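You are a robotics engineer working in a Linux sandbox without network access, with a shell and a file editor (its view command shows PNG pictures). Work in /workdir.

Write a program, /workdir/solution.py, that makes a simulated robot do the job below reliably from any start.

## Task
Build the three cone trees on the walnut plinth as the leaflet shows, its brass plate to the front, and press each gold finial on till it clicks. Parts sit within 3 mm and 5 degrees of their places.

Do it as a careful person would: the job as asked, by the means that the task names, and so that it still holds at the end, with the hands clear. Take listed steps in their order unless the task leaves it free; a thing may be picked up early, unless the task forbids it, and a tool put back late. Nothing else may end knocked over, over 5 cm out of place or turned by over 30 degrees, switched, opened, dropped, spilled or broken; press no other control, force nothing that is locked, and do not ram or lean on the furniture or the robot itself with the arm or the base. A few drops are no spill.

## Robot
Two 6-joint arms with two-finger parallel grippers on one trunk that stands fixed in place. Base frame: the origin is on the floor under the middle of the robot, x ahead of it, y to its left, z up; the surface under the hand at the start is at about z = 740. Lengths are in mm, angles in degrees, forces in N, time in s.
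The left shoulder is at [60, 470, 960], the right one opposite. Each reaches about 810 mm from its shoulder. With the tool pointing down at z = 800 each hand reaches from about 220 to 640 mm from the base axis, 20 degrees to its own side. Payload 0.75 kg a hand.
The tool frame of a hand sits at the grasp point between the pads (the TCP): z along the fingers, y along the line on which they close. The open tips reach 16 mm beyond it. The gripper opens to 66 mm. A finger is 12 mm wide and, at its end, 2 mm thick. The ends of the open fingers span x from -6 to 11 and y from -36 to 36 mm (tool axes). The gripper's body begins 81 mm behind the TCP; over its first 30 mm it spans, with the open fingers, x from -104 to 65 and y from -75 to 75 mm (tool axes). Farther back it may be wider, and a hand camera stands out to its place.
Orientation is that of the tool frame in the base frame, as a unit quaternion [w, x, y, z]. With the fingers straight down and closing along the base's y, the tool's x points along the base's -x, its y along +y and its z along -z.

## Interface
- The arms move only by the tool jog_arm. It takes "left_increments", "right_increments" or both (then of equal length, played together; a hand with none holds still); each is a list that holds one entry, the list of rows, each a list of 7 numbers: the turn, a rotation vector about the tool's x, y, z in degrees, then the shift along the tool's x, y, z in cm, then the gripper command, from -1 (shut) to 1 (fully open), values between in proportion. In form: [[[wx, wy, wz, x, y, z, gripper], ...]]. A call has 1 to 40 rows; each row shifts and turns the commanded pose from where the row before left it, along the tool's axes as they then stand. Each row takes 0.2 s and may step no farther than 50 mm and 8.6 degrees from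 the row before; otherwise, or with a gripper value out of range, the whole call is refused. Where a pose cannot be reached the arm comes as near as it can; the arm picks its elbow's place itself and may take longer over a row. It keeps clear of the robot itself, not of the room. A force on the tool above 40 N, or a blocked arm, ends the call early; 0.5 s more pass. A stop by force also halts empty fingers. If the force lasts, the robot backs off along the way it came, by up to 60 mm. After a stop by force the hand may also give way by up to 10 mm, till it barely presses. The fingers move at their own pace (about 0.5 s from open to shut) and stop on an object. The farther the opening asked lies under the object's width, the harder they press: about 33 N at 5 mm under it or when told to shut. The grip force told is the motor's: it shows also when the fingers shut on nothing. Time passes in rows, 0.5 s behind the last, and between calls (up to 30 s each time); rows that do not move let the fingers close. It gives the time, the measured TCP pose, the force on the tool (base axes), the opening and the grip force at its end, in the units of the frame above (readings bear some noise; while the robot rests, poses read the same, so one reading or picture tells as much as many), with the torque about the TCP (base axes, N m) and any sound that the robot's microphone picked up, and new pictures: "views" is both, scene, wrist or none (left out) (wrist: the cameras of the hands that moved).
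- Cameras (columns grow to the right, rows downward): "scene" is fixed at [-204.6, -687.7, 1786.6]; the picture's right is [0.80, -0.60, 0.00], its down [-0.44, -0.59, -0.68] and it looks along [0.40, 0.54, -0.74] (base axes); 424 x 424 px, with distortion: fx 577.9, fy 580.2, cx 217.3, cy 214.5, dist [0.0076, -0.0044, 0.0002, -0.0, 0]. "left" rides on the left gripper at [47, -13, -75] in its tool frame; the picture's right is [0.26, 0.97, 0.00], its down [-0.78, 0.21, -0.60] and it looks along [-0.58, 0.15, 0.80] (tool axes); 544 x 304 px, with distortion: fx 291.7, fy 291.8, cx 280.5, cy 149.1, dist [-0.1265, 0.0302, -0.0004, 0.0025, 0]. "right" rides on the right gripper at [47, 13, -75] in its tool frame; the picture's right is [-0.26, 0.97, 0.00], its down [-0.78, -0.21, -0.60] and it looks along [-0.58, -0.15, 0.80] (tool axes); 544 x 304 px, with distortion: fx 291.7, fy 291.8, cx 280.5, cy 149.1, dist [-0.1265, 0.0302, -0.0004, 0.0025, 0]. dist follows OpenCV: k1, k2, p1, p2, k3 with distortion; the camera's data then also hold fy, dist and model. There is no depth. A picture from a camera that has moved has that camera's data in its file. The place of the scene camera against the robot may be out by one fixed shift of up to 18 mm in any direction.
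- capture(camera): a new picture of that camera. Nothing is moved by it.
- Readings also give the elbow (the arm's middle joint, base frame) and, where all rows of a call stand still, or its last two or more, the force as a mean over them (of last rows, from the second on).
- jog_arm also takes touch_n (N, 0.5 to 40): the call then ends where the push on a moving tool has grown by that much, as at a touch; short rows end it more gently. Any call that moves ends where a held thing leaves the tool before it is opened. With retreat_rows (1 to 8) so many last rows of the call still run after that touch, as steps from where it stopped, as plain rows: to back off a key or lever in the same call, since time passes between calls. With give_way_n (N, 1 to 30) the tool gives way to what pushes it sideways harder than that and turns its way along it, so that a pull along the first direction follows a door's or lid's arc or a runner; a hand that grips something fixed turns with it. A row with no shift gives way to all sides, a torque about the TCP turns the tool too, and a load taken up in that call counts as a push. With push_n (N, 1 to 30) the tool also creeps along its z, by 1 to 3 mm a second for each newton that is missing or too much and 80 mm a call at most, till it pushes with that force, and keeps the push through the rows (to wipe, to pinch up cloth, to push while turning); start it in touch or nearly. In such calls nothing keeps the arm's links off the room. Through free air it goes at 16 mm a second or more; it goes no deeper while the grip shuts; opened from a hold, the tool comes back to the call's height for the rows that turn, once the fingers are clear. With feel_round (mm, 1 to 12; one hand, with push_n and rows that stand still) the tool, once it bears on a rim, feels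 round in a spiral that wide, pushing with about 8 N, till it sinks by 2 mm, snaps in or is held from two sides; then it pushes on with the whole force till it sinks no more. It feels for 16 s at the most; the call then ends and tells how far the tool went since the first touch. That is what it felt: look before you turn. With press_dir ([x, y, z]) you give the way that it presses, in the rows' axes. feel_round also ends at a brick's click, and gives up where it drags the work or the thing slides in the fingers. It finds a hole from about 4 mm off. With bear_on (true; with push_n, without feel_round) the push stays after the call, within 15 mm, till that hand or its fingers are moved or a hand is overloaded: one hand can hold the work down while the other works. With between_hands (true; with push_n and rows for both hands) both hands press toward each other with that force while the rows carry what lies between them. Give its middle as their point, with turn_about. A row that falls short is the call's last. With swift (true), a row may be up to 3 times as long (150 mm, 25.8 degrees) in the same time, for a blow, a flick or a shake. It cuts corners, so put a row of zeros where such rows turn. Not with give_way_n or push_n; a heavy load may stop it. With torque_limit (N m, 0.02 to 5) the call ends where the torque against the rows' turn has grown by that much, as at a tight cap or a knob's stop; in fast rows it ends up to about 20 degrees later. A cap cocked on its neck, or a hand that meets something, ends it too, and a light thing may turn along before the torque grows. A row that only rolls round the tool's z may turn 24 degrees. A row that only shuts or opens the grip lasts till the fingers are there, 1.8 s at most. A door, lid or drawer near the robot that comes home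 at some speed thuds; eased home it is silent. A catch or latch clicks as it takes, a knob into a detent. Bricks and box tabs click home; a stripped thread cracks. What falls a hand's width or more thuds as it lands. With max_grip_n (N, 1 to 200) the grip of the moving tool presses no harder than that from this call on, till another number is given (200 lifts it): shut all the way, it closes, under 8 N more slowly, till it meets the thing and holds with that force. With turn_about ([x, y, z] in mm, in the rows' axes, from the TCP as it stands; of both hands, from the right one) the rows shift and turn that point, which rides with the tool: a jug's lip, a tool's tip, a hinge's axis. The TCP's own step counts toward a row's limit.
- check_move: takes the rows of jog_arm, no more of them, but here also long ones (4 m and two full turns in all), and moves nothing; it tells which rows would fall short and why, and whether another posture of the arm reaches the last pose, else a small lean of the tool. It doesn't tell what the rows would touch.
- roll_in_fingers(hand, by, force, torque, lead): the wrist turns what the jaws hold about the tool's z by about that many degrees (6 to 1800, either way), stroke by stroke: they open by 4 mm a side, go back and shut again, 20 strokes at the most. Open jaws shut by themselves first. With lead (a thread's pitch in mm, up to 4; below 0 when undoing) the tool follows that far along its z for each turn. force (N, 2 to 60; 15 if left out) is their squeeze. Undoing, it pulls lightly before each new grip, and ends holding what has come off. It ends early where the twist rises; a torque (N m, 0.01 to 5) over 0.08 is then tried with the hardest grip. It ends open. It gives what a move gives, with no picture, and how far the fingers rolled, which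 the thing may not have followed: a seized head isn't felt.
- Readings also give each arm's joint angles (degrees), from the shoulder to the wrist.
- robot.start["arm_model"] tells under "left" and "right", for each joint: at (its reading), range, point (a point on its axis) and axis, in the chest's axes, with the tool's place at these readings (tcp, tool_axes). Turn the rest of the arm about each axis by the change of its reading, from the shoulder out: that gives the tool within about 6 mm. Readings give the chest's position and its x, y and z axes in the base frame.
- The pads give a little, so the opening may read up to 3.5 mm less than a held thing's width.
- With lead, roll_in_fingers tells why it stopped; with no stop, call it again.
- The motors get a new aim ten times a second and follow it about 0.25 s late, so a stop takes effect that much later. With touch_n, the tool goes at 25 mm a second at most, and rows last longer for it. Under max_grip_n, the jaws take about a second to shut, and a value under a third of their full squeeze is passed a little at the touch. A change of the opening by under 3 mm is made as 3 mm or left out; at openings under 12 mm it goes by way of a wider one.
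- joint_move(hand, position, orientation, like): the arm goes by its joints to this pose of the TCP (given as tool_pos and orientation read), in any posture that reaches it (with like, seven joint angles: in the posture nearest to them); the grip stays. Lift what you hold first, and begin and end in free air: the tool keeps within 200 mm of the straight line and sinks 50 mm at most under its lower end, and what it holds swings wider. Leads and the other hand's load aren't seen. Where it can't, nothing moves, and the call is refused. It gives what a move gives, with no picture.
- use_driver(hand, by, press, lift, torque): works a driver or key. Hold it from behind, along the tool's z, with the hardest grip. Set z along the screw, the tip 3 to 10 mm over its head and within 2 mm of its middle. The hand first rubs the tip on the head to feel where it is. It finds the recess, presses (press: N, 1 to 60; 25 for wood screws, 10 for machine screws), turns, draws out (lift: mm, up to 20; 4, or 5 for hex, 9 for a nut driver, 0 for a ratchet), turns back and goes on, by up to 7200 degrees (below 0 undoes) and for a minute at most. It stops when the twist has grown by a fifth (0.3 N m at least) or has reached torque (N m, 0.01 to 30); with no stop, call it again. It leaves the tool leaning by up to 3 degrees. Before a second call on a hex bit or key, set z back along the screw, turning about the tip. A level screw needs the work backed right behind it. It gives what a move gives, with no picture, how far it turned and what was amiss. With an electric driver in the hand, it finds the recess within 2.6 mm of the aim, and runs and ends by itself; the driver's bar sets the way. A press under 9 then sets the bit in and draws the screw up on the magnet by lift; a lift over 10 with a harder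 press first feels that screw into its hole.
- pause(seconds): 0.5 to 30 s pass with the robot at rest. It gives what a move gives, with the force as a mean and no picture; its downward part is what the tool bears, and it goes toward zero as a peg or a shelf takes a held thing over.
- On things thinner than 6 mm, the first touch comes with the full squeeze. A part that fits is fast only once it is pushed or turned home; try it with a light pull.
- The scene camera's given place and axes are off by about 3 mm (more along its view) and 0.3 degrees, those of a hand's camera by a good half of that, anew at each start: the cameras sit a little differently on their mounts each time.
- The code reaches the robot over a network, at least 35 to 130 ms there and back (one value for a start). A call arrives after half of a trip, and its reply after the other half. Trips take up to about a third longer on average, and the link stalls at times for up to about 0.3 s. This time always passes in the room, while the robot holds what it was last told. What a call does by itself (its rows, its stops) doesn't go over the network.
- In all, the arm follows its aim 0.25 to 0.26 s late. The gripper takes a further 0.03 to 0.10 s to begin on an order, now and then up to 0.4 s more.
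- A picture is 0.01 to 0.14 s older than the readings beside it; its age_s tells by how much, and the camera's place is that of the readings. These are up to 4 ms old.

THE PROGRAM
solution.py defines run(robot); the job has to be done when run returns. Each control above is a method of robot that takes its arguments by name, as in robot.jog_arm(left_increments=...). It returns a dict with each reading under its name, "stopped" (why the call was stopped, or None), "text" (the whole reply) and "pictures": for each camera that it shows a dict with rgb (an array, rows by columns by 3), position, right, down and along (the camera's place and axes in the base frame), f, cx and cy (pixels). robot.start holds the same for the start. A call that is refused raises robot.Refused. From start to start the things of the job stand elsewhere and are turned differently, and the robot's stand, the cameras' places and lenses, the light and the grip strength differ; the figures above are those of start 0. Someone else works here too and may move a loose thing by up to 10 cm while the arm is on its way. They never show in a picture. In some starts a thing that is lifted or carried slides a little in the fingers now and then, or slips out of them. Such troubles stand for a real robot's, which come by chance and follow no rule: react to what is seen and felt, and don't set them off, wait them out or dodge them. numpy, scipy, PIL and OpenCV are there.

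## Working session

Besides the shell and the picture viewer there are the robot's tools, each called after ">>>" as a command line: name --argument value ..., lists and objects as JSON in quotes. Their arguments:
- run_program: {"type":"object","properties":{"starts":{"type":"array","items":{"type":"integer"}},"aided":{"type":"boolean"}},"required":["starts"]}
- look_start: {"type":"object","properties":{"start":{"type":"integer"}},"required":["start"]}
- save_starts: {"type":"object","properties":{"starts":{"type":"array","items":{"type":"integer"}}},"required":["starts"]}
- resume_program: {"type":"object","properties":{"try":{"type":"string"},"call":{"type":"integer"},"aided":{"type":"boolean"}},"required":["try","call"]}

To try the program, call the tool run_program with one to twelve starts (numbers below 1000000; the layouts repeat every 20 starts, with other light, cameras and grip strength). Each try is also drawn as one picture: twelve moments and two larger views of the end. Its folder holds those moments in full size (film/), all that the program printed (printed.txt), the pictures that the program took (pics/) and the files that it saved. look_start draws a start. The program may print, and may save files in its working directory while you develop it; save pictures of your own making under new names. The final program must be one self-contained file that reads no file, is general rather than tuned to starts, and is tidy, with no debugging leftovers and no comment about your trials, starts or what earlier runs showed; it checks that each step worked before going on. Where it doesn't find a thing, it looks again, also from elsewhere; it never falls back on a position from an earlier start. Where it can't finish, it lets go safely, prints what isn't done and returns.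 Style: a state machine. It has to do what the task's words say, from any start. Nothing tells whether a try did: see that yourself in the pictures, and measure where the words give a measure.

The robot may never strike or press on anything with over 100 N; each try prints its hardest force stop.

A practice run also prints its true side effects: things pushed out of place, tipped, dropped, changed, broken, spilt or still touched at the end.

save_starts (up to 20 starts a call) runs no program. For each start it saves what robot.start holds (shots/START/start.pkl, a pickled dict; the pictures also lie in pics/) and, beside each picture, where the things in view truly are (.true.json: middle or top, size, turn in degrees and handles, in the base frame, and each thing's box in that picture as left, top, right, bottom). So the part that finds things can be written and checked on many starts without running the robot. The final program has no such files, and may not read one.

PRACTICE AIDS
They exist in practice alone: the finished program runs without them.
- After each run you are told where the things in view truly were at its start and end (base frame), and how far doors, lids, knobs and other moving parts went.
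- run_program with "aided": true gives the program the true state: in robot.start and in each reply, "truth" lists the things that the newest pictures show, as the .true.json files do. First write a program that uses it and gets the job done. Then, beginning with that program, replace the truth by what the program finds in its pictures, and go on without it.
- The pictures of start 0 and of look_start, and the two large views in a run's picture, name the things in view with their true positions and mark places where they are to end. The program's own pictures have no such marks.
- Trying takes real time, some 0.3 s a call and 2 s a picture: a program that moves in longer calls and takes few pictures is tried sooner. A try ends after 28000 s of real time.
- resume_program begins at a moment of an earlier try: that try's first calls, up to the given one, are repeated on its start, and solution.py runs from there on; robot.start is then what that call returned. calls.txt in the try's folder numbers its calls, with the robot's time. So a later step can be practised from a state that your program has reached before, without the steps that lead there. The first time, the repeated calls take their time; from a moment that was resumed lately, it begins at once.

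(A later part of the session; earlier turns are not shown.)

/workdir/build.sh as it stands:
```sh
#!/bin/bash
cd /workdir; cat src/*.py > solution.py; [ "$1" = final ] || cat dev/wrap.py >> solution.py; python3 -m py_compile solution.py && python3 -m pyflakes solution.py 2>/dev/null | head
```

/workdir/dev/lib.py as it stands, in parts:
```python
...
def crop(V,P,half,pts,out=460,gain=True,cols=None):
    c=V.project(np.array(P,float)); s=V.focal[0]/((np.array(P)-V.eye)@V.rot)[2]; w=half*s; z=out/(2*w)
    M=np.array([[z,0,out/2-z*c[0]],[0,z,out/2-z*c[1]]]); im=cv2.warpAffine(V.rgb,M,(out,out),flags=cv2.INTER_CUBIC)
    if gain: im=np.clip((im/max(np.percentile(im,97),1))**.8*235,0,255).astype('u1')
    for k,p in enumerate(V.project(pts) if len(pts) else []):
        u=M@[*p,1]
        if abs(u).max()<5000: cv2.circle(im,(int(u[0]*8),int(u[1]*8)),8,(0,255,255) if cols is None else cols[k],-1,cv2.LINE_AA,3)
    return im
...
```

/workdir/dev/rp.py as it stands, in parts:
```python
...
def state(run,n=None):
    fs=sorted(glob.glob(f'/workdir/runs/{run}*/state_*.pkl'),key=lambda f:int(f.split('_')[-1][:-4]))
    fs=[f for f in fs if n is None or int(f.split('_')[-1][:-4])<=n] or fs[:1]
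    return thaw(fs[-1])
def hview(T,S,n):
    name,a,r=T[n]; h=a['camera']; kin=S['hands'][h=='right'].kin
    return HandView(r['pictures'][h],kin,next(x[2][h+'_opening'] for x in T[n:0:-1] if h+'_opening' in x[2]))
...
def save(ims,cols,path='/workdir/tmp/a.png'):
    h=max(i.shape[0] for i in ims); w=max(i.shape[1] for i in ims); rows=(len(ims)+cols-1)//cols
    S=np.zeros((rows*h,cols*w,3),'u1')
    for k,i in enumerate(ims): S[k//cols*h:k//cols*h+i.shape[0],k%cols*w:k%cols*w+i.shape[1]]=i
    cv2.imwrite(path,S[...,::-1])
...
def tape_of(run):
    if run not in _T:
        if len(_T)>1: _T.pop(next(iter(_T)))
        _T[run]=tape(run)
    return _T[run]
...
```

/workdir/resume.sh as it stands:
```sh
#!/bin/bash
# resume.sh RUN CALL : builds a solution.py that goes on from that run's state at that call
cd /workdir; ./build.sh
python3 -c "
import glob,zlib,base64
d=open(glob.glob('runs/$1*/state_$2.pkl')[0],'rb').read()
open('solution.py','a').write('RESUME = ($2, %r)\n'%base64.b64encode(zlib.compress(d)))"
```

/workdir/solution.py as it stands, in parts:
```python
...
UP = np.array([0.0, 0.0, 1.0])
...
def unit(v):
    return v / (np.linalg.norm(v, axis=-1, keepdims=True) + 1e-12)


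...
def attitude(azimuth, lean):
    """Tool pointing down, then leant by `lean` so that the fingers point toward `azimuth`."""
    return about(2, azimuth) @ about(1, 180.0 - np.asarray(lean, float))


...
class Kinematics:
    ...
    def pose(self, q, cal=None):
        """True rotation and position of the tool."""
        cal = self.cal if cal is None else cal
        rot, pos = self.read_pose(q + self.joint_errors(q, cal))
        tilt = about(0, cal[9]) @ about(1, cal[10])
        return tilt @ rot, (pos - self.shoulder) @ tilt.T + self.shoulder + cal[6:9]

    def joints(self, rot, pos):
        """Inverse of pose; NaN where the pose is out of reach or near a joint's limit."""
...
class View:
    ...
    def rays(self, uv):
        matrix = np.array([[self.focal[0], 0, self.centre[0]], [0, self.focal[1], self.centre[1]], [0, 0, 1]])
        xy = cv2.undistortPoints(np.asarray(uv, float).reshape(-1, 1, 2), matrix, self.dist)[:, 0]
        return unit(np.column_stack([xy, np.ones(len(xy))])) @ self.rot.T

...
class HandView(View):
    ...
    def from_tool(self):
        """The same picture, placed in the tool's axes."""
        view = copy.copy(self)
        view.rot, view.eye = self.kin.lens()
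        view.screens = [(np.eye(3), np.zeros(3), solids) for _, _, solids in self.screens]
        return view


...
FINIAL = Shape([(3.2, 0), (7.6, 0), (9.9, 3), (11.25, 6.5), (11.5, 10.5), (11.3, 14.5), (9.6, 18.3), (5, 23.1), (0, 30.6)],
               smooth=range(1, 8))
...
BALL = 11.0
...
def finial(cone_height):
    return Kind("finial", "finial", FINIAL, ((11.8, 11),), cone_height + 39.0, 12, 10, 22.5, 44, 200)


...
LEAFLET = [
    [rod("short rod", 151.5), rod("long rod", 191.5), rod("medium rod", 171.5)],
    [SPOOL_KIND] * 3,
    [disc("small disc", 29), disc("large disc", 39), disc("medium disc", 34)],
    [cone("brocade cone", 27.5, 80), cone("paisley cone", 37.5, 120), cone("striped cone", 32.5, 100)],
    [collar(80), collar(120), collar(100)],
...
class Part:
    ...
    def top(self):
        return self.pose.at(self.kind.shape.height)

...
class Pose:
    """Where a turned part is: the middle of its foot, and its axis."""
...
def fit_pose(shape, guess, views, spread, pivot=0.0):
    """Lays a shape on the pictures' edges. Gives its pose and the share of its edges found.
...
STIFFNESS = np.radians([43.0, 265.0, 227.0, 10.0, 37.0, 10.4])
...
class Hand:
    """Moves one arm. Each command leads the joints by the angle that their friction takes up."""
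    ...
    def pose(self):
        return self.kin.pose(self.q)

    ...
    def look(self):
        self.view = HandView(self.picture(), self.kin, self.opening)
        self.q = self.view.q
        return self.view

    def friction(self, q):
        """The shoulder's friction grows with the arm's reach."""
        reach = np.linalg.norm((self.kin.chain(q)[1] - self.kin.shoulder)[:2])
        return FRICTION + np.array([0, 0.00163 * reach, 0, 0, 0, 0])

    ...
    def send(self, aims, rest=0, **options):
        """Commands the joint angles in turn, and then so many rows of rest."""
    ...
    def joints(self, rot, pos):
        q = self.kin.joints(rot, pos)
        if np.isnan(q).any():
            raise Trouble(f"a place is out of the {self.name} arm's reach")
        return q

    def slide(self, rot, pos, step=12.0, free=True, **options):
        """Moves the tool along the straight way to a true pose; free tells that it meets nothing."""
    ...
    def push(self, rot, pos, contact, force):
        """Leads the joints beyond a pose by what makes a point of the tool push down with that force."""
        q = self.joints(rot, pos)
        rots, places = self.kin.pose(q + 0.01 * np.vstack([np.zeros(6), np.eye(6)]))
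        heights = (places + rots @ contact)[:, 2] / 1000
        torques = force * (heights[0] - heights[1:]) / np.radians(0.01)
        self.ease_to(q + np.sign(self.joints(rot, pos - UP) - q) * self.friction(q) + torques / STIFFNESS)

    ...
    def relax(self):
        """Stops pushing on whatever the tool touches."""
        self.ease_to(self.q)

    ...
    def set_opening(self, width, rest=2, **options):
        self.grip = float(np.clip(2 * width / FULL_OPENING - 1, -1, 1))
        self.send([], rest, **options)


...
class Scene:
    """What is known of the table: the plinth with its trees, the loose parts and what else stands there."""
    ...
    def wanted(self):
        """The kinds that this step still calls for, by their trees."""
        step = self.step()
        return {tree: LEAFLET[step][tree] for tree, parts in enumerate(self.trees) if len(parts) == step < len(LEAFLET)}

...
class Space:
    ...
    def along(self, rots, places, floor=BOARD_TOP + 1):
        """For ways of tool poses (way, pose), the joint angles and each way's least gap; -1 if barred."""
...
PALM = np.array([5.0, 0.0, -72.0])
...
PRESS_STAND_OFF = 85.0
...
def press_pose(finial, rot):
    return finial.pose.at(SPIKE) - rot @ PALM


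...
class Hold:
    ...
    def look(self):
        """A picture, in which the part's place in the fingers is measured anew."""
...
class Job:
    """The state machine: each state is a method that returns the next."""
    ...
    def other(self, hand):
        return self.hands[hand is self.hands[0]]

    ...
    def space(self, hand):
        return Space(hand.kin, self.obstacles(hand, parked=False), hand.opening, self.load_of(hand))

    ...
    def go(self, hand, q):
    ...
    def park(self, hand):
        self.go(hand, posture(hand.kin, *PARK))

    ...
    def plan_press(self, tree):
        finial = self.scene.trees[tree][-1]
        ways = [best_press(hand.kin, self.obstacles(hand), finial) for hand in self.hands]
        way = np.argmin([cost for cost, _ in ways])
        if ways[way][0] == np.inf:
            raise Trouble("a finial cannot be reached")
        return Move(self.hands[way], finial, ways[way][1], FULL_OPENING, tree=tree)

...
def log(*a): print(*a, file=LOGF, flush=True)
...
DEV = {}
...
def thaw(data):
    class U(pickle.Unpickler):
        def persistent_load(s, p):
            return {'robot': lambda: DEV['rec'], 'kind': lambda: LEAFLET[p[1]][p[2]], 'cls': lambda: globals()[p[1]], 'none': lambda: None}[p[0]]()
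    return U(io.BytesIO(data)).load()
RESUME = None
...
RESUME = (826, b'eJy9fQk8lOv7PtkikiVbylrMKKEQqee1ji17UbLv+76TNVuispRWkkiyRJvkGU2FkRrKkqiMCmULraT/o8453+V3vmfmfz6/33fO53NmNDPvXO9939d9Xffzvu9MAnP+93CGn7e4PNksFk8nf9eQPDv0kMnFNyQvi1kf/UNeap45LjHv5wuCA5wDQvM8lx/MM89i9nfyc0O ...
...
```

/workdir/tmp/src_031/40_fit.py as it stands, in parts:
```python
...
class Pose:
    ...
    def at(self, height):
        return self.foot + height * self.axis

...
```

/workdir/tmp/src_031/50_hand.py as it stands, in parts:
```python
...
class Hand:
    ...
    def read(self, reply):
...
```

```bash
cd /workdir && cat > dev/expQ.py <<'EOF'
STEPS = [LEAFLET[0], LEAFLET[5]]
def _wanted(s):
    step = s.step(); return {t: STEPS[step][t] for t, p in enumerate(s.trees) if len(p) == step < 2}
def _way(s, tree):
    hole, parts = s.holes[tree], s.trees[tree]
    return Pose(hole + STEPS[min(len(parts), 1)][tree].seat * UP), parts[0].top() if parts else hole
Scene.wanted, Scene.way_onto = _wanted, _way
_choose = Job.choose
def choose(j):
    for tree, parts in enumerate(j.scene.trees):
        if len(parts) == 2 and not j.presses[tree]:
            j.presses[tree] += 1; j.move = j.plan_press(tree); return j.press
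    return _choose(j) if j.scene.wanted() else j.finish
Job.choose = choose
def observer(j, hand, spot):
    o = j.other(hand); eye = o.view.from_tool()
    az, lean, reach, u, v = j.rng.uniform((-180, 20, 130, 0.3, 0.1), (180, 100, 260, 0.7, 0.4), (6000, 5)).T
    rots = attitude(az, lean); spots = eye.eye + reach[:, None] * eye.rays(np.column_stack([u, v]) * eye.size)
    places = spot - (rots @ spots[..., None])[..., 0]; b = unit(places + rots @ eye.eye - spot)
    keep = np.flatnonzero((np.abs(b @ hand.pose()[0][:, 0]) > 0.8) & (b[:, 2] < 0.3))
    q, gap = j.space(o).along(rots[keep, None], places[keep, None])
    cost = np.where(gap > 20, reach[keep] / 100 + 3 * np.abs(b[keep, 2]), np.inf)
    if cost.min() < np.inf: j.go(o, q[cost.argmin(), 0]); return o
def aim(hand, rot, pos, contact, force):
    q = hand.joints(rot, pos)
    rots, places = hand.kin.pose(q + 0.01 * np.vstack([np.zeros(6), np.eye(6)]))
    heights = (places + rots @ contact)[:, 2] / 1000
    return q + np.sign(hand.joints(rot, pos - UP) - q) * hand.friction(q) + force * (heights[0] - heights[1:]) / np.radians(0.01) / STIFFNESS
def bear_down(hand, rot, pos, contact):
    j = DEV['job']
    try: o = observer(j, hand, pos + rot @ contact - 10 * UP)
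    except Trouble: o = None
    def see(tag):
        if o:
            o.look(); log('   SEE', tag, DEV['rec'].n, [(t['name'].split()[-1], t['centre'], t['tilt'], t['yaw']) for t in DEV['rec'].truth if np.linalg.norm((t['centre'] - pos - rot @ contact)[:2]) < 25])
    def wiggle(force):
        p = pos * [1, 1, 0] + hand.pose()[1] * UP
        hand.send([aim(hand, rot, p, contact, f) for f in (force - 2, force - 2, force - 2, force - 2, force, force, force, force) * 5])
    see(0)
    for force in np.arange(2, 30, 2):
        hand.push(rot, pos * [1, 1, 0] + hand.pose()[1] * UP, contact, force)
        for k in range(2):
            if force >= 6 and not hand.clicked: wiggle(force)
        see(force)
        if hand.clicked: break
    for force in (14, 18, 22, 26):
        hand.push(rot, pos * [1, 1, 0] + hand.pose()[1] * UP, contact, force); wiggle(force)
    see(26)
    hand.relax(); see(0)
    if o: j.park(o)
Hand.bear_down = bear_down
EOF
./build.sh; cat dev/expQ.py >> solution.py; python3 -m py_compile solution.py
```

```text
(no output)
```

>>> run_program --starts '[106,100]' --aided true

```text
start 106: the program ran to its end; ended at 757 s after 366 calls; force stops 0; side effects: none; picture: runs/034_start106/film.png
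truly, at the start (base frame, mm): medium rod middle [540.0, -80.0, 832.0], turned -90.0 degrees; wooden spool middle [280.0, 90.0, 763.0], turned -90.0 degrees; medium disc middle [290.0, 235.0, 756.0], turned -90.0 degrees; striped tree cone middle [405.0, -265.0, 796.0], turned -90.0 degrees; daisy collar middle [473.0, 381.0, 756.0], turned 92.0 degrees; long rod middle [540.0, 60.0, 842.0], turned -90.0 degrees; wooden spool middle [523.0, -137.0, 763.0], turned -9.0 degrees; large disc middle [555.0, 226.0, 756.0], turned -167.0 degrees; paisley tree cone middle [525.0, -265.0, 806.0], turned -20.0 degrees; daisy collar middle [393.0, 419.0, 756.0], turned 45.0 degrees; short rod middle [540.0, -10.0, 822.0], turned -90.0 degrees; wooden spool middle [505.0, -56.0, 763.0], turned 89.0 degrees; small disc middle [443.0, 215.0, 756.0], turned -99.0 degrees; brocade tree cone middle [290.0, -265.0, 786.0], turned 50.0 degrees; daisy collar middle [305.0, 360.0, 756.0], turned -90.0 degrees; gold finial middle [495.0, -380.0, 761.0], turned -90.0 degrees
truly, at the end (base frame, mm): medium rod middle [406.0, 96.0, 838.0], turned -57.0 degrees; medium disc middle [290.0, 235.0, 756.0], turned -90.0 degrees; striped tree cone middle [404.0, -265.0, 796.0], turned -90.0 degrees; daisy collar middle [473.0, 381.0, 756.0], turned 92.0 degrees; long rod middle [403.0, -11.0, 848.0], turned -90.0 degrees; wooden spool middle [522.0, -137.0, 763.0], turned -9.0 degrees; large disc middle [555.0, 226.0, 756.0], turned -167.0 degrees; paisley tree cone middle [524.0, -265.0, 806.0], turned -20.0 degrees; daisy collar middle [393.0, 419.0, 756.0], turned 45.0 degrees; short rod middle [403.0, -117.0, 828.0], turned -80.0 degrees; wooden spool middle [505.0, -56.0, 763.0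], turned 89.0 degrees; small disc middle [443.0, 215.0, 756.0], turned -99.0 degrees; brocade tree cone middle [289.0, -265.0, 786.0], turned 50.0 degrees; daisy collar middle [305.0, 360.0, 756.0], turned -90.0 degrees; gold finial middle [403.0, -11.0, 948.0], turned -86.0 degrees; gold finial middle [408.0, 98.0, 928.0], turned 31.0 degrees
not done: the right tree lacks small disc, brocade cone, collar, finial
not done: the middle tree lacks large disc, paisley cone, collar, finial
not done: the left tree lacks medium disc, striped cone, collar, finial
not done: the right tree's finial stands off its place
not done: the left tree's finial stands off its place
built [2, 2, 2] calls 366 cpu 42 MB 291

start 100: the program ran to its end; ended at 794 s after 394 calls; force stops 1, the hardest at 40 N; side effects: none; picture: runs/034_start100/film.png
truly, at the start (base frame, mm): medium rod middle [490.0, -80.0, 832.0], turned -90.0 degrees; medium disc middle [240.0, 235.0, 756.0], turned -90.0 degrees; striped tree cone middle [347.0, -242.0, 796.0], turned -167.0 degrees; daisy collar middle [484.0, 386.0, 756.0], turned -136.0 degrees; long rod middle [490.0, 60.0, 842.0], turned -90.0 degrees; wooden spool middle [538.0, 3.0, 763.0], turned 129.0 degrees; large disc middle [481.0, 213.0, 756.0], turned -5.0 degrees; paisley tree cone middle [474.0, -256.0, 806.0], turned -156.0 degrees; daisy collar middle [271.0, 354.0, 756.0], turned -15.0 degrees; short rod middle [490.0, -10.0, 822.0], turned -90.0 degrees; wooden spool middle [246.0, -101.0, 763.0], turned 162.0 degrees; small disc middle [392.0, 371.0, 756.0], turned 144.0 degrees; brocade tree cone middle [240.0, -265.0, 786.0], turned 50.0 degrees; daisy collar middle [288.0, 438.0, 756.0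], turned -47.0 degrees; gold finial middle [436.0, -368.0, 757.0], turned 123.0 degrees; gold finial middle [355.0, -380.0, 761.0], turned -90.0 degrees
truly, at the end (base frame, mm): medium rod middle [357.0, 96.0, 838.0], turned -56.0 degrees; wooden spool middle [259.0, 13.0, 763.0], turned -101.0 degrees; medium disc middle [240.0, 235.0, 756.0], turned -90.0 degrees; striped tree cone middle [347.0, -242.0, 796.0], turned -167.0 degrees; daisy collar middle [484.0, 386.0, 756.0], turned -136.0 degrees; long rod middle [357.0, -7.0, 848.0], turned -126.0 degrees; wooden spool middle [538.0, 3.0, 763.0], turned 129.0 degrees; large disc middle [481.0, 213.0, 756.0], turned -5.0 degrees; paisley tree cone middle [474.0, -256.0, 806.0], turned -156.0 degrees; daisy collar middle [271.0, 354.0, 756.0], turned -15.0 degrees; short rod middle [354.0, -112.0, 828.0], turned -138.0 degrees; wooden spool middle [246.0, -101.0, 763.0], turned 162.0 degrees; small disc middle [392.0, 371.0, 756.0], turned 144.0 degrees; brocade tree cone middle [240.0, -265.0, 786.0], turned 50.0 degrees; daisy collar middle [288.0, 438.0, 756.0], turned -47.0 degrees; gold finial middle [359.0, 93.0, 928.0], turned 96.0 degrees
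trouble: the right arm stopped early: stopped in row 31 (right hand): the force on the tool passed its limit at 40 N (the readings are from after the stop); the commanded pose is now the measured one
not done: the right tree lacks small disc, brocade cone, collar, finial
not done: the middle tree lacks large disc, paisley cone, collar, finial
not done: the left tree lacks medium disc, striped cone, collar, finial
not done: the middle tree's finial stands off its place
built [2, 2, 2] calls 394 cpu 76 MB 294
```

```bash
cd /workdir; for r in runs/034*; do echo $r; grep -E "push|SEE|!!|TROUBLE|press|Error" $r/log.txt | cut -c1-170; done
```

```text
runs/034_start100
   == right press finial [ 354.1 -109.9  894.4] tilt 1 -> 0 None lean 1 q [49.6 24.8 83.1  1.4 72.  54.9]
[183 t273 c31] press
   fit press d [ 0.6 -0.4 -0.1] foot [ 354.7 -110.2  894.3] tilt 1.0 sup 0.64 T[356.0, -113.0, 909.0] 0
   SEE 0 191 [('rod', [357.0, -113.0, 828.0], 2, -138.0), ('finial', [360.0, -114.0, 909.0], 2, 5.0)]
      push 2 z 917.6 [-0.2 -0.8 -2.3] [0.7 0.  3.2] 66.0
   SEE 2 193 [('rod', [358.0, -113.0, 828.0], 2, -138.0), ('finial', [361.0, -114.0, 909.0], 2, 5.0)]
      !! 194 None ['heard: snap']
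      push 4 z 914.9 [-1.  -1.1 -2.7] [ 2.1  2.9 11.8] 66.0
   SEE 4 195 [('rod', [358.0, -113.0, 827.0], 2, -138.0), ('finial', [361.0, -113.0, 907.0], 2, 7.0)]
      push 14 z 914.8 [-0.5 -1.1 -0.1] [ 3.6  3.5 21.2] 66.0
      push 18 z 914.6 [-0.7 -0.9 -0.1] [ 5.7  5.3 25.6] 66.0
      push 22 z 914.6 [-0.9 -1.  -0. ] [ 2.7  2.7 25.4] 66.0
      push 26 z 914.5 [-1.  -1.4 -0.1] [ 1.9  0.7 27. ] 66.0
   SEE 26 204 [('rod', [358.0, -113.0, 827.0], 2, -138.0), ('finial', [361.0, -113.0, 907.0], 2, 7.0)]
   SEE 0 206 [('rod', [358.0, -113.0, 827.0], 3, -138.0), ('finial', [362.0, -113.0, 907.0], 3, 7.0)]
   == left press finial [355.4 100.2 915.6] tilt 1 -> 2 None lean 1 q [50.2 25.4 77.9  2.8 75.9 56.2]
[237 t385 c36] press
   fit press d [-2.2 -0.4 -0.6] foot [353.1  99.8 915. ] tilt 0.6 sup 0.52 T[356.0, 98.0, 929.0] 0
   SEE 0 246 [('rod', [356.0, 98.0, 838.0], 0, -67.0), ('finial', [357.0, 98.0, 929.0], 0, 82.0)]
      push 2 z 937.2 [-1.4  1.4 -4.4] [ 0.2 -0.4  2.2] 65.5
   SEE 2 248 [('rod', [357.0, 98.0, 838.0], 1, -67.0), ('finial', [359.0, 99.0, 929.0], 1, 82.0)]
      push 4 z 935.7 [-1.5  1.4 -1.6] [-1.7  2.   7.4] 65.5
   SEE 4 250 [('rod', [358.0, 98.0, 838.0], 2, -67.0), ('finial', [360.0, 99.0, 928.0], 2, 82.0)]
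      push 6 z 935.0 [-0.5  0.3 -0.6] [ 1.6 -2.5 11.2] 65.5
   SEE 6 254 [('rod', [358.0, 95.0, 837.0], 3, -65.0), ('finial', [361.0, 92.0, 928.0], 3, 96.0)]
      push 8 z 934.7 [-0.4 -0.4 -0.2] [ 0.6 -1.8 13.2] 65.5
   SEE 8 258 [('rod', [358.0, 94.0, 837.0], 4, -62.0), ('finial', [362.0, 89.0, 928.0], 3, 96.0)]
      push 10 z 934.4 [-0.1 -0.5 -0.2] [-0.7  1.9 14.2] 65.5
   SEE 10 262 [('rod', [358.0, 94.0, 837.0], 4, -58.0), ('finial', [362.0, 89.0, 928.0], 4, 96.0)]
      push 12 z 934.4 [-0.1 -0.5 -0.2] [ 5.2 -5.5 19.3] 65.5
   SEE 12 266 [('rod', [358.0, 94.0, 837.0], 4, -57.0), ('finial', [362.0, 89.0, 928.0], 4, 96.0)]
      push 14 z 934.4 [-0.2 -0.4 -0. ] [ 2.  -1.6 20.5] 65.5
   SEE 14 270 [('rod', [358.0, 94.0, 837.0], 4, -57.0), ('finial', [362.0, 89.0, 928.0], 4, 96.0)]
      push 16 z 934.0 [-0.3 -0.3 -0. ] [-0.6  0.4 20.3] 65.5
      !! 272 None ['heard: snap']
   SEE 16 273 [('rod', [358.0, 94.0, 837.0], 4, -57.0), ('finial', [362.0, 90.0, 927.0], 4, 96.0)]
      push 14 z 933.1 [-0.5  0.4 -0. ] [-1.5  3.1 18.9] 65.5
      push 18 z 933.2 [-0.3 -0.6 -0.1] [ 2.3 -3.6 24. ] 65.5
      push 22 z 933.2 [-0.8  0.2 -0.1] [-0.4  0.7 23.9] 65.5
      push 26 z 933.1 [-0.6  0.3 -0.1] [ 2.2 -3.3 30.7] 65.5
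   SEE 26 282 [('rod', [358.0, 94.0, 837.0], 4, -56.0), ('finial', [362.0, 90.0, 927.0], 4, 96.0)]
   SEE 0 284 [('rod', [358.0, 94.0, 837.0], 4, -56.0), ('finial', [363.0, 89.0, 927.0], 4, 96.0)]
   == right press finial [352.8  -3.9 934.7] tilt 2 -> 1 None lean 4 q [57.2 38.4 52.   1.2 84.3  2.6]
[316 t609 c42] press
   fit press d [-0.3 -0.4 -0.1] foot [352.5  -4.2 934.6] tilt 1.7 sup 0.71 T[354.0, -7.0, 949.0] 0
   SEE 0 324 [('rod', [355.0, -6.0, 848.0], 1, -118.0), ('finial', [356.0, -5.0, 949.0], 1, 54.0)]
      push 2 z 956.3 [-0.3 -0.3 -4.4] [-2.5 -4.6  4.6] 66.0
   SEE 2 326 [('rod', [356.0, -5.0, 848.0], 1, -118.0), ('finial', [358.0, -3.0, 949.0], 1, 54.0)]
      push 4 z 955.8 [-0.2  0.4 -0.4] [ 0.  -0.7  9.7] 66.0
   SEE 4 328 [('rod', [357.0, -5.0, 847.0], 2, -118.0), ('finial', [359.0, -3.0, 948.0], 2, 54.0)]
      push 6 z 955.2 [ 0.1  0.6 -0.6] [-1.  -3.  10.2] 66.0
      !! 330 None ['heard: snap']
   SEE 6 331 [('rod', [357.0, -6.0, 847.0], 2, -124.0), ('finial', [360.0, -5.0, 947.0], 2, 50.0)]
      push 14 z 954.6 [-1.2  0.2 -0.1] [ 3.   2.8 17.7] 66.0
      push 18 z 954.5 [-1.3  0.2 -0.1] [-2.9 -5.1 15.2] 66.0
      push 22 z 954.5 [-2.1 -0.2 -0. ] [ 2.4  4.5 23.5] 66.0
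      !! 337 stopped in row 31 (right hand): the force on the tool passed its limit at 40 N (the readings are from after the stop); the commanded pose is now the measured
   TROUBLE 337 the right arm stopped early: stopped in row 31 (right hand): the force on the tool passed its limit at 40 N (the readings are from after the stop); the com
runs/034_start106
   == right press finial [411.4  -4.7 933.3] tilt 2 -> 1 None lean 17 q [53.1 37.5 55.5 -1.7 74.3  2.8]
[183 t282 c31] press
   fit press d [-0.2 -0.2  0.6] foot [411.2  -4.7 934. ] tilt 1.4 sup 0.69 T[404.0, -11.0, 949.0] 0
   SEE 0 191 [('rod', [405.0, -10.0, 848.0], 1, -91.0), ('finial', [405.0, -10.0, 949.0], 1, -87.0)]
      push 2 z 954.5 [-1.1 -1.  -6.7] [-8.3 -9.9 -0.2] 65.9
   SEE 2 193 [('rod', [405.0, -9.0, 848.0], 1, -91.0), ('finial', [406.0, -7.0, 949.0], 1, -87.0)]
      push 4 z 954.0 [ 0.4 -0.5 -0.2] [ 4.8  8.4 13.1] 65.9
   SEE 4 195 [('rod', [406.0, -9.0, 847.0], 2, -91.0), ('finial', [408.0, -7.0, 948.0], 1, -87.0)]
      push 6 z 953.9 [ 0.2 -0.7 -0.1] [-0.7 -0.1 12.8] 65.9
   SEE 6 199 [('rod', [406.0, -9.0, 847.0], 2, -91.0), ('finial', [409.0, -7.0, 948.0], 0, -87.0)]
      push 8 z 953.8 [ 1.5 -1.7 -0.4] [ 8.8 11.5 17.4] 65.9
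   SEE 8 203 [('rod', [406.0, -9.0, 847.0], 2, -91.0), ('finial', [409.0, -8.0, 948.0], 1, -87.0)]
      push 10 z 953.3 [ 2.  -2.  -0.1] [ 6.5  7.5 17. ] 65.9
      !! 205 None ['heard: snap']
   SEE 10 206 [('rod', [407.0, -9.0, 847.0], 2, -91.0), ('finial', [409.0, -8.0, 947.0], 3, -87.0)]
      push 14 z 952.4 [ 1.3 -3.1  0.3] [ 3.7  5.6 18.4] 65.9
      push 18 z 952.2 [ 1.3 -3.3  0.2] [ 2.7  4.1 24. ] 65.9
      push 22 z 951.9 [ 0.7 -4.3  0.2] [ 8.8 10.8 31.8] 65.9
      push 26 z 952.0 [-0.4 -5.5  0.5] [-3.4 -4.7 32.7] 65.9
   SEE 26 215 [('rod', [406.0, -10.0, 847.0], 1, -91.0), ('finial', [407.0, -11.0, 947.0], 5, -86.0)]
   SEE 0 217 [('rod', [406.0, -11.0, 848.0], 1, -91.0), ('finial', [407.0, -12.0, 947.0], 5, -86.0)]
   == right press finial [ 412.  -109.2  893.9] tilt 1 -> 0 None lean 1 q [ 46.   32.5  70.5  -2.   79.2 -10.2]
[248 t430 c37] press
   fit press d [-0.1 -0.1 -0. ] foot [ 411.9 -109.4  893.9] tilt 0.7 sup 0.78 T[404.0, -10.0, 948.0] 0
   SEE 0 256 [('rod', [404.0, -115.0, 828.0], 0, -83.0)]
      push 2 z 922.5 [ 0.7  0.7 -0.1] [1.7 3.8 7.6] 65.9
   SEE 2 258 [('rod', [405.0, -116.0, 828.0], 0, -83.0)]
      push 4 z 917.0 [ 0.2 -0.4 -5.5] [-0.1 -1.4  1. ] 65.9
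   SEE 4 260 [('rod', [405.0, -114.0, 828.0], 1, -82.0)]
      push 6 z 914.8 [ 0.1 -1.4 -2.2] [ 5.5  5.  10.9] 65.9
   SEE 6 264 [('rod', [406.0, -114.0, 827.0], 2, -81.0)]
      push 8 z 914.6 [ 0.7 -0.6  0.1] [ 4.4  5.1 15. ] 65.9
   SEE 8 268 [('rod', [406.0, -114.0, 827.0], 2, -81.0)]
      push 10 z 914.5 [ 0.3 -1.1 -0.1] [ 1.2  1.  17.3] 65.9
   SEE 10 272 [('rod', [406.0, -114.0, 827.0], 2, -80.0)]
      push 12 z 914.5 [ 0.5 -1.3 -0. ] [ 4.3  5.1 18.1] 65.9
   SEE 12 276 [('rod', [405.0, -114.0, 827.0], 2, -80.0)]
      push 14 z 914.5 [-0.7 -2.   0. ] [ 5.   5.6 18.2] 65.9
   SEE 14 280 [('rod', [405.0, -114.0, 827.0], 2, -80.0)]
      push 16 z 914.4 [ 0.1 -1.6 -0. ] [ 5.   4.6 20.9] 65.9
      !! 282 None ['heard: snap']
   SEE 16 283 [('rod', [405.0, -114.0, 827.0], 2, -80.0)]
      push 14 z 913.7 [-0.4 -2.3  0.1] [-6.6 -5.4 15.7] 65.9
      push 18 z 913.6 [ 0.  -2.   0.1] [ 1.4  3.3 20.2] 65.9
      push 22 z 913.2 [ 0.3 -1.3 -0.4] [ 2.3  2.4 21.8] 65.9
      push 26 z 913.2 [-0.7 -2.4  0. ] [ 1.8  3.5 30. ] 65.9
   SEE 26 292 [('rod', [405.0, -114.0, 827.0], 2, -80.0)]
   SEE 0 294 [('rod', [405.0, -115.0, 827.0], 2, -80.0)]
   == left press finial [411.  101.1 914.3] tilt 1 -> 2 None lean 1 q [44.8 32.9 65.3  5.1 82.9 57. ]
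[326 t632 c40] press
   fit press d [3.3 1.3 0.2] foot [413.9 102.3 914.5] tilt 2.0 sup 0.65 T[404.0, -11.0, 948.0] 0
   SEE 0 335 [('rod', [406.0, 95.0, 838.0], 2, -65.0)]
      push 2 z 939.8 [-0.2 -0.5 -2. ] [ 0.6 -0.8  4.1] 65.6
   SEE 2 337 [('rod', [406.0, 95.0, 838.0], 2, -65.0)]
      push 4 z 936.3 [-0.7  0.3 -3.5] [ 1.7 -1.5  6. ] 65.6
   SEE 4 339 [('rod', [407.0, 96.0, 838.0], 3, -65.0)]
      push 6 z 934.6 [-0.3 -0.3 -1.7] [ 2.1 -1.4 12.5] 65.6
   SEE 6 343 [('rod', [408.0, 96.0, 837.0], 4, -63.0)]
      push 8 z 934.2 [ 0.1 -1.4 -0. ] [ 3.8 -1.9 16.5] 65.6
   SEE 8 347 [('rod', [408.0, 97.0, 837.0], 4, -59.0)]
      push 10 z 934.4 [ 0.4 -1.  -0. ] [ 3.6 -3.3 15.8] 65.6
      !! 349 None ['heard: snap']
   SEE 10 350 [('rod', [408.0, 97.0, 837.0], 4, -58.0)]
      push 14 z 933.4 [-0.4 -1.   0.1] [-4.9  5.9 16.3] 65.6
      push 18 z 933.3 [ 0.3 -0.6 -0.1] [ 2.  -0.7 21.8] 65.6
      push 22 z 933.2 [ 0.1 -0.3 -0. ] [ 0.7  0.4 25. ] 65.6
      push 26 z 933.0 [ 0.2  0.9 -0.2] [ 5.5 -3.6 29.6] 65.6
   SEE 26 359 [('rod', [408.0, 97.0, 837.0], 4, -57.0)]
   SEE 0 361 [('rod', [408.0, 96.0, 838.0], 4, -57.0)]
```

```bash
cd /workdir && cat > dev/t62.py <<'EOF'
exec(open('/workdir/dev/rp.py').read())
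np.set_printoptions(precision=1,suppress=True,linewidth=200)
ims=[]
for run,ns in (('034_start100',((191,195),(246,250,270),(324,328))),('034_start106',((191,203),(258,268),(335,347)))):
    T=tape_of(run)
    for g in ns:
        S=state(run,g[0]); fin=[t[-1] for t,p in zip(S['scene'].trees,S['presses']) if len(t)==2 and not p][0]
        for n in g[-2:]:
            V=hview(T,S,n); ims.append(crop(V,fin.pose.at(20),40,[],400))
save(ims,4)
EOF
python3 dev/t62.py
```

```text
(no output)
```

View /workdir/tmp/a.png

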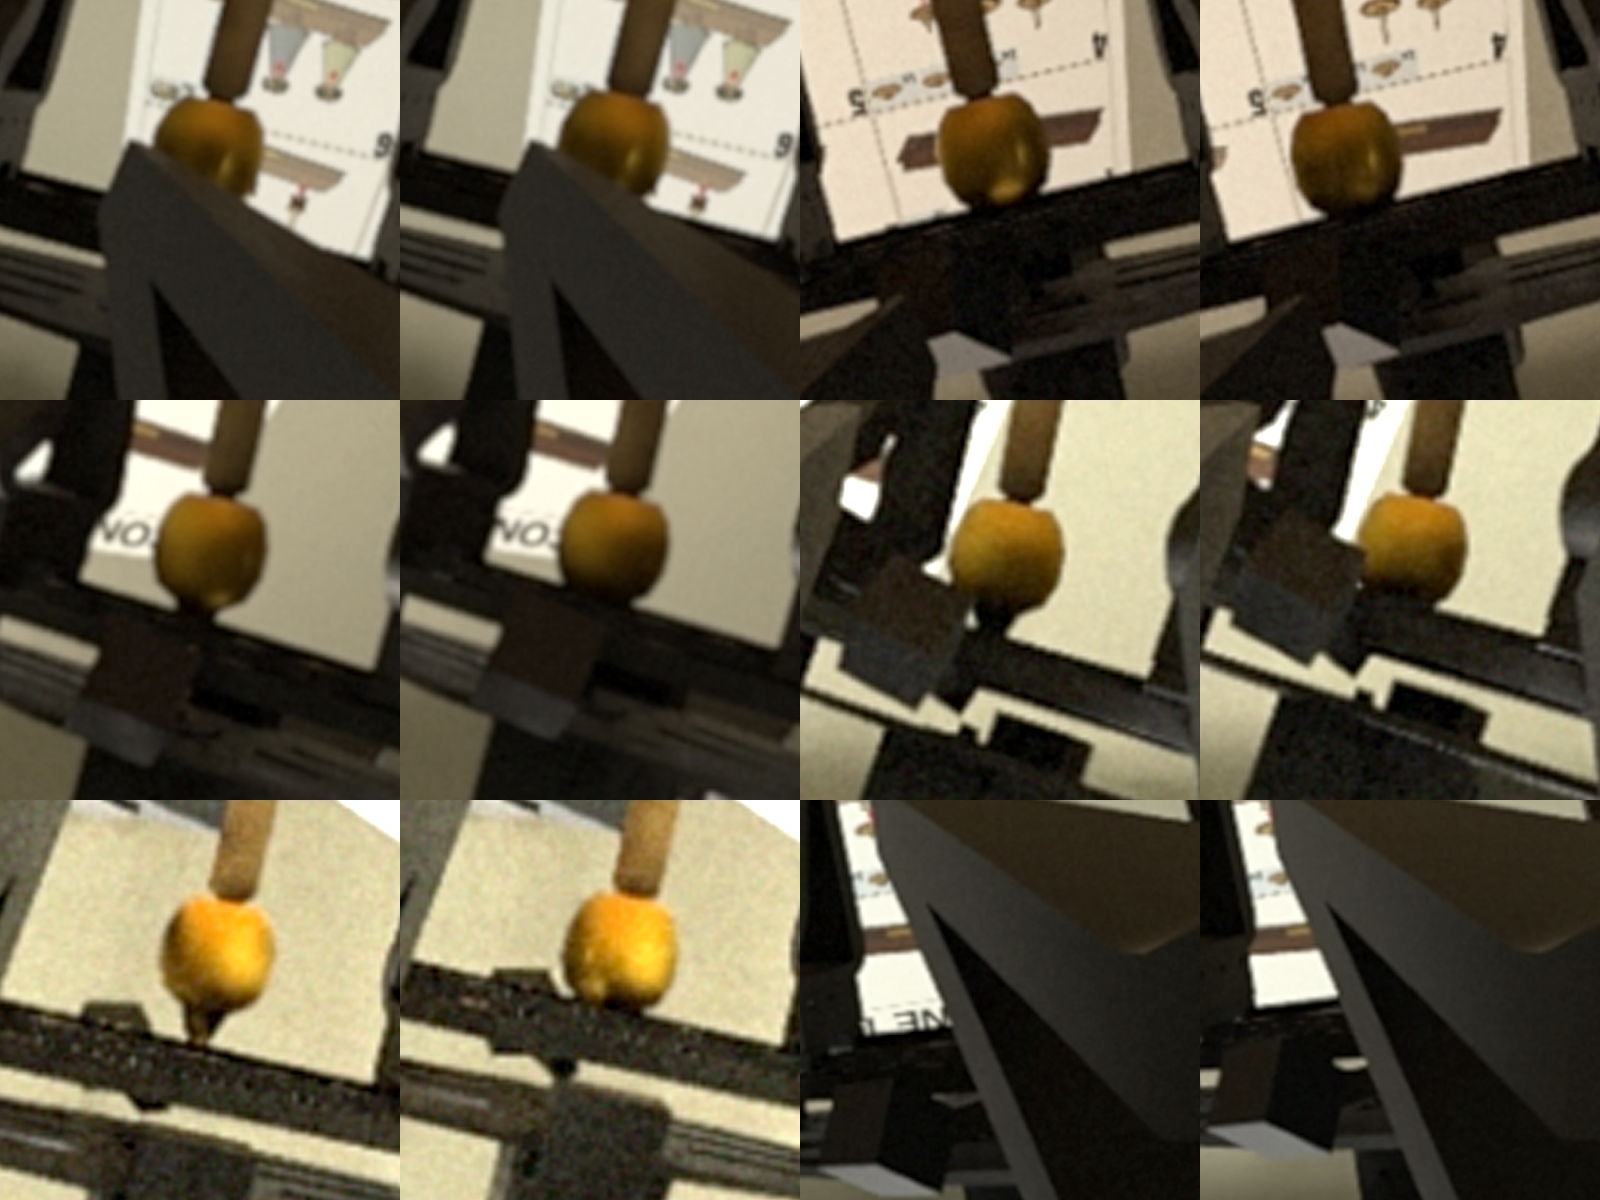

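```bash
cd /workdir && ls dev/exp*; grep -v "   go " runs/027_start45/log.txt | tail -60 | cut -c1-200; diff runs/027_start45/solution.py runs/026_start45/solution.py | grep '^<' | tail -45
```

```text
dev/expA.py
dev/expB.py
dev/expC.py
dev/expP.py
dev/expQ.py
[0 t0 c1] calibrate
   stock 18 [('short', 492, 43, 746, 0), ('long', 491, 113, 746, 0), ('mediu', 491, -27, 746, 0), ('broca', 270, -221, 746, 0), ('paisl', 487, -240, 746, 0), ('strip', 357, -212, 746, 0), ('spool', 46
   fit real_run d [ 0.5 -1.3  0.1] foot [491.4 112.2 746.3] tilt 0.1 sup 0.56 
PROBE 0 76:(0.2 0.4 -76.0|1) 78:(-1.0 -0.1 -79.1|2) 80:(-0.9 0.6 -78.9|2) 82:(0.5 -0.5 -78.6|4) 84:(0.4 -0.3 -78.8|12)
PROBE 5 78:(4.9 -0.2 -77.4|-2) 80:(4.4 -1.3 -78.9|4) 82:(6.0 -1.0 -79.3|12) 84:(5.6 -0.5 -79.5|8) 86:(5.7 -0.4 -79.4|10)
PROBE 10 76:(9.7 0.9 -76.6|3) 78:(9.8 -1.1 -76.7|6) 80:(8.6 -1.9 -77.8|10) 82:(7.8 -1.5 -78.3|12) 84:(8.3 -1.9 -78.4|9)
PROBE 15 70:(15.5 1.2 -69.5|-1) 72:(16.9 -0.5 -69.7|-0) 74:(15.5 -1.0 -71.9|0) 76:(15.0 -0.1 -71.9|2) 78:(15.1 0.1 -72.1|6)
PROBE 20 70:(19.9 -0.2 -71.8|10) 72:(19.7 0.6 -71.9|0) 74:(20.5 0.1 -71.7|11) 76:(20.5 0.3 -71.7|2) 78:(20.5 -0.8 -71.9|13)
PROBE 25 88:(25.1 -1.1 -89.1|2) 90:(25.0 -0.9 -88.8|-5) 92:(24.9 -1.2 -88.9|2) 94:(25.2 -1.1 -88.9|13) 96:(24.5 -0.8 -88.8|7)
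PROBE -5 70:(-5.5 1.1 -70.6|-2) 72:(-5.3 0.1 -71.9|0) 74:(-3.2 -0.2 -72.3|1) 76:(-3.0 -0.8 -72.2|12) 78:(-3.0 -0.9 -72.2|14)
PROBE -10 70:(-8.8 -0.2 -68.1|2) 72:(-10.6 0.4 -71.8|-0) 74:(-10.3 -0.3 -72.1|4) 76:(-9.5 -0.5 -71.9|6) 78:(-7.7 0.2 -72.6|15)
PROBE -15 82:(-13.4 -0.1 -81.1|-3) 84:(-14.1 0.1 -82.4|2) 86:(-14.5 0.3 -84.2|5) 88:(-14.5 0.0 -84.3|7) 90:(-14.7 -0.7 -84.4|11)
PROBE -20 82:(-19.2 -0.7 -82.1|-0) 84:(-19.0 -0.8 -84.2|-2) 86:(-18.9 -0.5 -84.3|-0) 88:(-18.6 -0.8 -84.5|11) 90:(-18.6 -1.1 -84.5|12)
PROBE -25 92:(-24.9 -0.9 -91.8|3) 94:(-24.6 -0.9 -92.2|-4) 96:(-24.2 -0.6 -93.1|7) 98:(-23.7 -1.1 -93.3|9) 100:(-23.5 -1.4 -93.3|10)
PROBE -30 82:(-28.7 0.5 -83.6|3) 84:(-29.6 -0.2 -84.0|-2) 86:(-29.4 -0.8 -84.4|11) 88:(-29.3 -1.2 -84.3|9) 90:(-29.3 -1.7 -84.3|9)
< def real_run(robot):
<     job = Job(robot)
<     job.calibrate()
<     open('state_%d.pkl' % robot.n, 'wb').write(freeze(job))
<     hand = job.hands[0]
<     rod = next(p for p in job.scene.loose if p.kind.name == 'long rod')
<     top = rod.top(); rot = attitude(-90, 0)
<     job.go(hand, hand.joints(rot, top + 30 * UP))
<     hand.slide(rot, top - 20 * UP, rest=2)
<     rod.pose, s = fit_pose(rod.kind.shape, rod.pose, [hand.look()], (2, 2, .3, .5, .5, 0), 180); top = rod.top()
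<     hand.slide(rot, top - 66 * UP, rest=2)
<     for x in (0, 5, 10, 15, 20, 25, -5, -10, -15, -20, -25, -30):
<         out = []; lagging = 0
<         for d in [66, 66] + list(np.arange(70, 104, 2.0)):
<             p = top - rot @ [x, 0, -d]
<             hand.slide(rot, p, free=d < 76)
<             loc = (top - hand.pose()[1]) @ hand.pose()[0]
<             out.append('%.0f:(%.1f %.1f %.1f|%.0f)' % (d, *loc, hand.reply['left_force'][2]))
<             lagging = lagging + 1 if d + loc[2] > 3.2 else 0
<             if lagging >= 2: break
<         log('PROBE', x, ' '.join(out[-5:]))
<         hand.slide(rot, top - rot @ [x, 0, -66], free=False)
<     hand.slide(rot, top + 30 * UP)
```

```bash
cd /workdir
cat > dev/expP.py <<'EOF'
PALM[0] = 4.0
def aim(hand, rot, pos, contact, force):
    q = hand.joints(rot, pos)
    rots, places = hand.kin.pose(q + 0.01 * np.vstack([np.zeros(6), np.eye(6)]))
    heights = (places + rots @ contact)[:, 2] / 1000
    return q + np.sign(hand.joints(rot, pos - UP) - q) * hand.friction(q) + force * (heights[0] - heights[1:]) / np.radians(0.01) / STIFFNESS
def real_run(robot):
    job = Job(robot)
    job.__dict__.update(thaw(zlib.decompress(base64.b64decode(RESUME[1])))); robot.n = RESUME[0]
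    for h in job.hands: h.read(robot.start) if h.name + '_opening' in robot.start else None; h.look()
    job.choose()
    move = job.move; hand, finial, rot = move.hand, move.part, move.rot; eye = job.other(hand)
    job.park(eye)
    job.go(hand, hand.joints(rot, press_pose(finial, rot) - PRESS_STAND_OFF * rot[:, 2])); hand.set_opening(66)
    finial.pose, support = fit_pose(FINIAL, finial.pose, [hand.look()], (2.5, 2.5, 1, 1, 1, 0), BALL)
    place = press_pose(finial, rot); contact = PALM
    for above, x in ((10, 3), (6, 3), (3, 3), (0, 2), (0, -1)): hand.slide(rot, place + above * UP + x * rot[:, 0])
    pos = place - rot[:, 0]
    def wiggle(force):
        p = pos * [1, 1, 0] + hand.pose()[1] * UP
        hand.send([aim(hand, rot, p, contact, f) for f in (force - 2, force - 2, force - 2, force - 2, force, force, force, force) * 5])
    for force in np.arange(2, 30, 2):
        hand.push(rot, pos * [1, 1, 0] + hand.pose()[1] * UP, contact, force)
        for k in range(3):
            if force >= 6 and not hand.clicked: wiggle(force)
        if hand.clicked: break
    for force in (10, 14, 18):
        hand.push(rot, pos * [1, 1, 0] + hand.pose()[1] * UP, contact, force); wiggle(force)
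EOF
./resume.sh 031_start106 826; cat dev/expP.py >> solution.py
```

```text
(no output)
```

>>> resume_program --try "031_start106" --call 826 --aided true

```text
start 106: the program ran to its end; ended at 1164 s after 28 calls; force stops 0; side effects: tr bead1 is still touched; picture: runs/035_start106/film.png
truly, at the start (base frame, mm): medium rod middle [540.0, -80.0, 832.0], turned -90.0 degrees; wooden spool middle [280.0, 90.0, 763.0], turned -90.0 degrees; medium disc middle [290.0, 235.0, 756.0], turned -90.0 degrees; striped tree cone middle [405.0, -265.0, 796.0], turned -90.0 degrees; daisy collar middle [473.0, 381.0, 756.0], turned 92.0 degrees; long rod middle [540.0, 60.0, 842.0], turned -90.0 degrees; wooden spool middle [523.0, -137.0, 763.0], turned -9.0 degrees; large disc middle [555.0, 226.0, 756.0], turned -167.0 degrees; paisley tree cone middle [525.0, -265.0, 806.0], turned -20.0 degrees; daisy collar middle [393.0, 419.0, 756.0], turned 45.0 degrees; short rod middle [540.0, -10.0, 822.0], turned -90.0 degrees; wooden spool middle [505.0, -56.0, 763.0], turned 89.0 degrees; small disc middle [443.0, 215.0, 756.0], turned -99.0 degrees; brocade tree cone middle [290.0, -265.0, 786.0], turned 50.0 degrees; daisy collar middle [305.0, 360.0, 756.0], turned -90.0 degrees; gold finial middle [495.0, -380.0, 761.0], turned -90.0 degrees
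truly, at the end (base frame, mm): wooden spool middle [405.0, -10.0, 791.0], turned -158.0 degrees; medium disc middle [407.0, 93.0, 818.0], turned -145.0 degrees; striped tree cone middle [408.0, 91.0, 861.0], turned -138.0 degrees; daisy collar middle [405.0, -11.0, 882.0], turned 13.0 degrees; long rod middle [405.0, -11.0, 848.0], turned -79.0 degrees; wooden spool middle [406.0, 94.0, 791.0], turned -48.0 degrees; large disc middle [406.0, -11.0, 818.0], turned 152.0 degrees; paisley tree cone middle [405.0, -11.0, 871.0], turned -20.0 degrees; daisy collar middle [408.0, 91.0, 863.0], turned -21.0 degrees; short rod middle [404.0, -115.0, 828.0], turned -79.0 degrees; wooden spool middle [405.0, -115.0, 791.0], turned 100.0 degrees; small disc middle [405.0, -115.0, 818.0], turned -10.0 degrees; brocade tree cone middle [404.0, -115.0, 851.0], turned 9.0 degrees; daisy collar middle [404.0, -115.0, 843.0], turned 156.0 degrees; gold finial middle [495.0, -380.0, 761.0], turned -90.0 degrees; gold finial middle [410.0, 88.0, 927.0], turned 155.0 degrees
built [5, 5, 6] calls 854 cpu 2 MB 250
```

```bash
cd /workdir; cut -c1-200 runs/035_start106/log.txt | tail -60
```

```text
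[828 t0 c0] choose
   == left press finial [412.9 100.6 914.6] tilt 0 -> 2 None lean 0 q [ 45.1  33.6  64.1   5.2  83.4 -32.7]
      go right 1 [ -4.2 -27.1 114.9  -0.4  94.1   0.1] miss [-0.1 -1.3 -1.6]
      go left 2 [ 45.5  34.2  62.4   4.4  85.6 -32.3] miss [ -1.    1.6 -10.5]
   fit real_run d [ 0.5 -0.8  0.1] foot [413.4  99.8 914.8] tilt 0.3 sup 0.71 T[407.0, 94.0, 929.0] 0
      push 2 z 935.6 [-1.   0.3 -2. ] [ 2.7 -2.3  5.7] 65.9
      push 4 z 935.6 [-1.8 -0.1 -0. ] [ 1.8 -2.1  8.1] 65.9
      push 6 z 935.5 [-2.1 -0.5 -0.2] [-0.6  0.1 15. ] 65.9
      push 8 z 935.2 [-2.  -1.4 -0. ] [ 1.1 -0.8 15.6] 65.9
      !! 848 None ['heard: snap']
      push 10 z 934.1 [-2.2 -1.3 -1.2] [ 6.5 -7.2 19.1] 65.9
      push 10 z 934.1 [-2.  -1.6 -0. ] [ 6.3 -4.7 17. ] 65.9
      push 14 z 933.9 [-2.4 -1.  -0. ] [ 1.2 -1.1 17.9] 65.9
      push 18 z 933.9 [-2.4 -1.9 -0. ] [ 0.5 -1.1 25.5] 65.9
```

```bash
cd /workdir && cat dev/t43.py; for r in 100 106 107 108 109 111 113 114; do python3 dev/t43.py 031_start$r | cut -c1-250; done
```

```text
import re,glob,sys,numpy as np
for f in sorted(glob.glob(f'/workdir/runs/{sys.argv[1]}*/log.txt')):
    cur=None; out=[]; k=0
    for l in open(f):
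        m=re.match(r'\s*== (\w+) (.*?)( \[|$)',l)
        if m: cur=m[2]; prev=None; k+=1
        m=re.match(r'   (grip|held) (\d+ )?\[(.*?)\] lean (\S+).*?open (\S+)',l)
        if m:
            p=np.array(m[3].split(),float); v=np.r_[p[0],p[2],float(m[4]),float(m[5])]
            sup=re.search(r'sup (\S+)',l)
            if prev is not None:
                d=v-prev
                if np.hypot(d[0],d[1])>(2.5 if first else 1.5) or abs(d[2])>3 or abs(d[3])>.7: out.append(f'#{k} {cur} {m[2]}{"first" if first else ""} d {d.round(1)} sup {sup[1]}')
            first=prev is None; prev=v
    print(f.split('/')[-2],k); [print('    ',o) for o in out]
031_start106 21
031_start109 25
     #7 small disc 325  d [ 0.1  0.   0.  -0.9] sup 0.52
     #10 medium disc 477  d [ 2.2  5.1  1.8 -0.5] sup 0.57
031_start111 22
     #8 small disc 426  d [-0.3 -0.2  6.7 -0.6] sup 0.50Traceback (most recent call last):
  File "/workdir/dev/t43.py", line 13, in <module>
    if np.hypot(d[0],d[1])>(2.5 if first else 1.5) or abs(d[2])>3 or abs(d[3])>.7: out.append(f'#{k} {cur} {m[2]}{"first" if first else ""} d {d.round(1)} sup {sup[1]}')
                                                                                                                                                                ~~~^^^
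TypeError: 'NoneType' object is not subscriptable
Traceback (most recent call last):
  File "/workdir/dev/t43.py", line 13, in <module>
    if np.hypot(d[0],d[1])>(2.5 if first else 1.5) or abs(d[2])>3 or abs(d[3])>.7: out.append(f'#{k} {cur} {m[2]}{"first" if first else ""} d {d.round(1)} sup {sup[1]}')
                                                                                                                                                                ~~~^^^
TypeError: 'NoneType' object is not subscriptable
Traceback (most recent call last):
  File "/workdir/dev/t43.py", line 13, in <module>
    if np.hypot(d[0],d[1])>(2.5 if first else 1.5) or abs(d[2])>3 or abs(d[3])>.7: out.append(f'#{k} {cur} {m[2]}{"first" if first else ""} d {d.round(1)} sup {sup[1]}')
                                                                                                                                                                ~~~^^^
TypeError: 'NoneType' object is not subscriptable
Traceback (most recent call last):
  File "/workdir/dev/t43.py", line 13, in <module>
    if np.hypot(d[0],d[1])>(2.5 if first else 1.5) or abs(d[2])>3 or abs(d[3])>.7: out.append(f'#{k} {cur} {m[2]}{"first" if first else ""} d {d.round(1)} sup {sup[1]}')
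                                                                                                                                                                ~~~^^^
TypeError: 'NoneType' object is not subscriptable
Traceback (most recent call last):
  File "/workdir/dev/t43.py", line 13, in <module>
    if np.hypot(d[0],d[1])>(2.5 if first else 1.5) or abs(d[2])>3 or abs(d[3])>.7: out.append(f'#{k} {cur} {m[2]}{"first" if first else ""} d {d.round(1)} sup {sup[1]}')
                                                                                                                                                                ~~~^^^
TypeError: 'NoneType' object is not subscriptable
```

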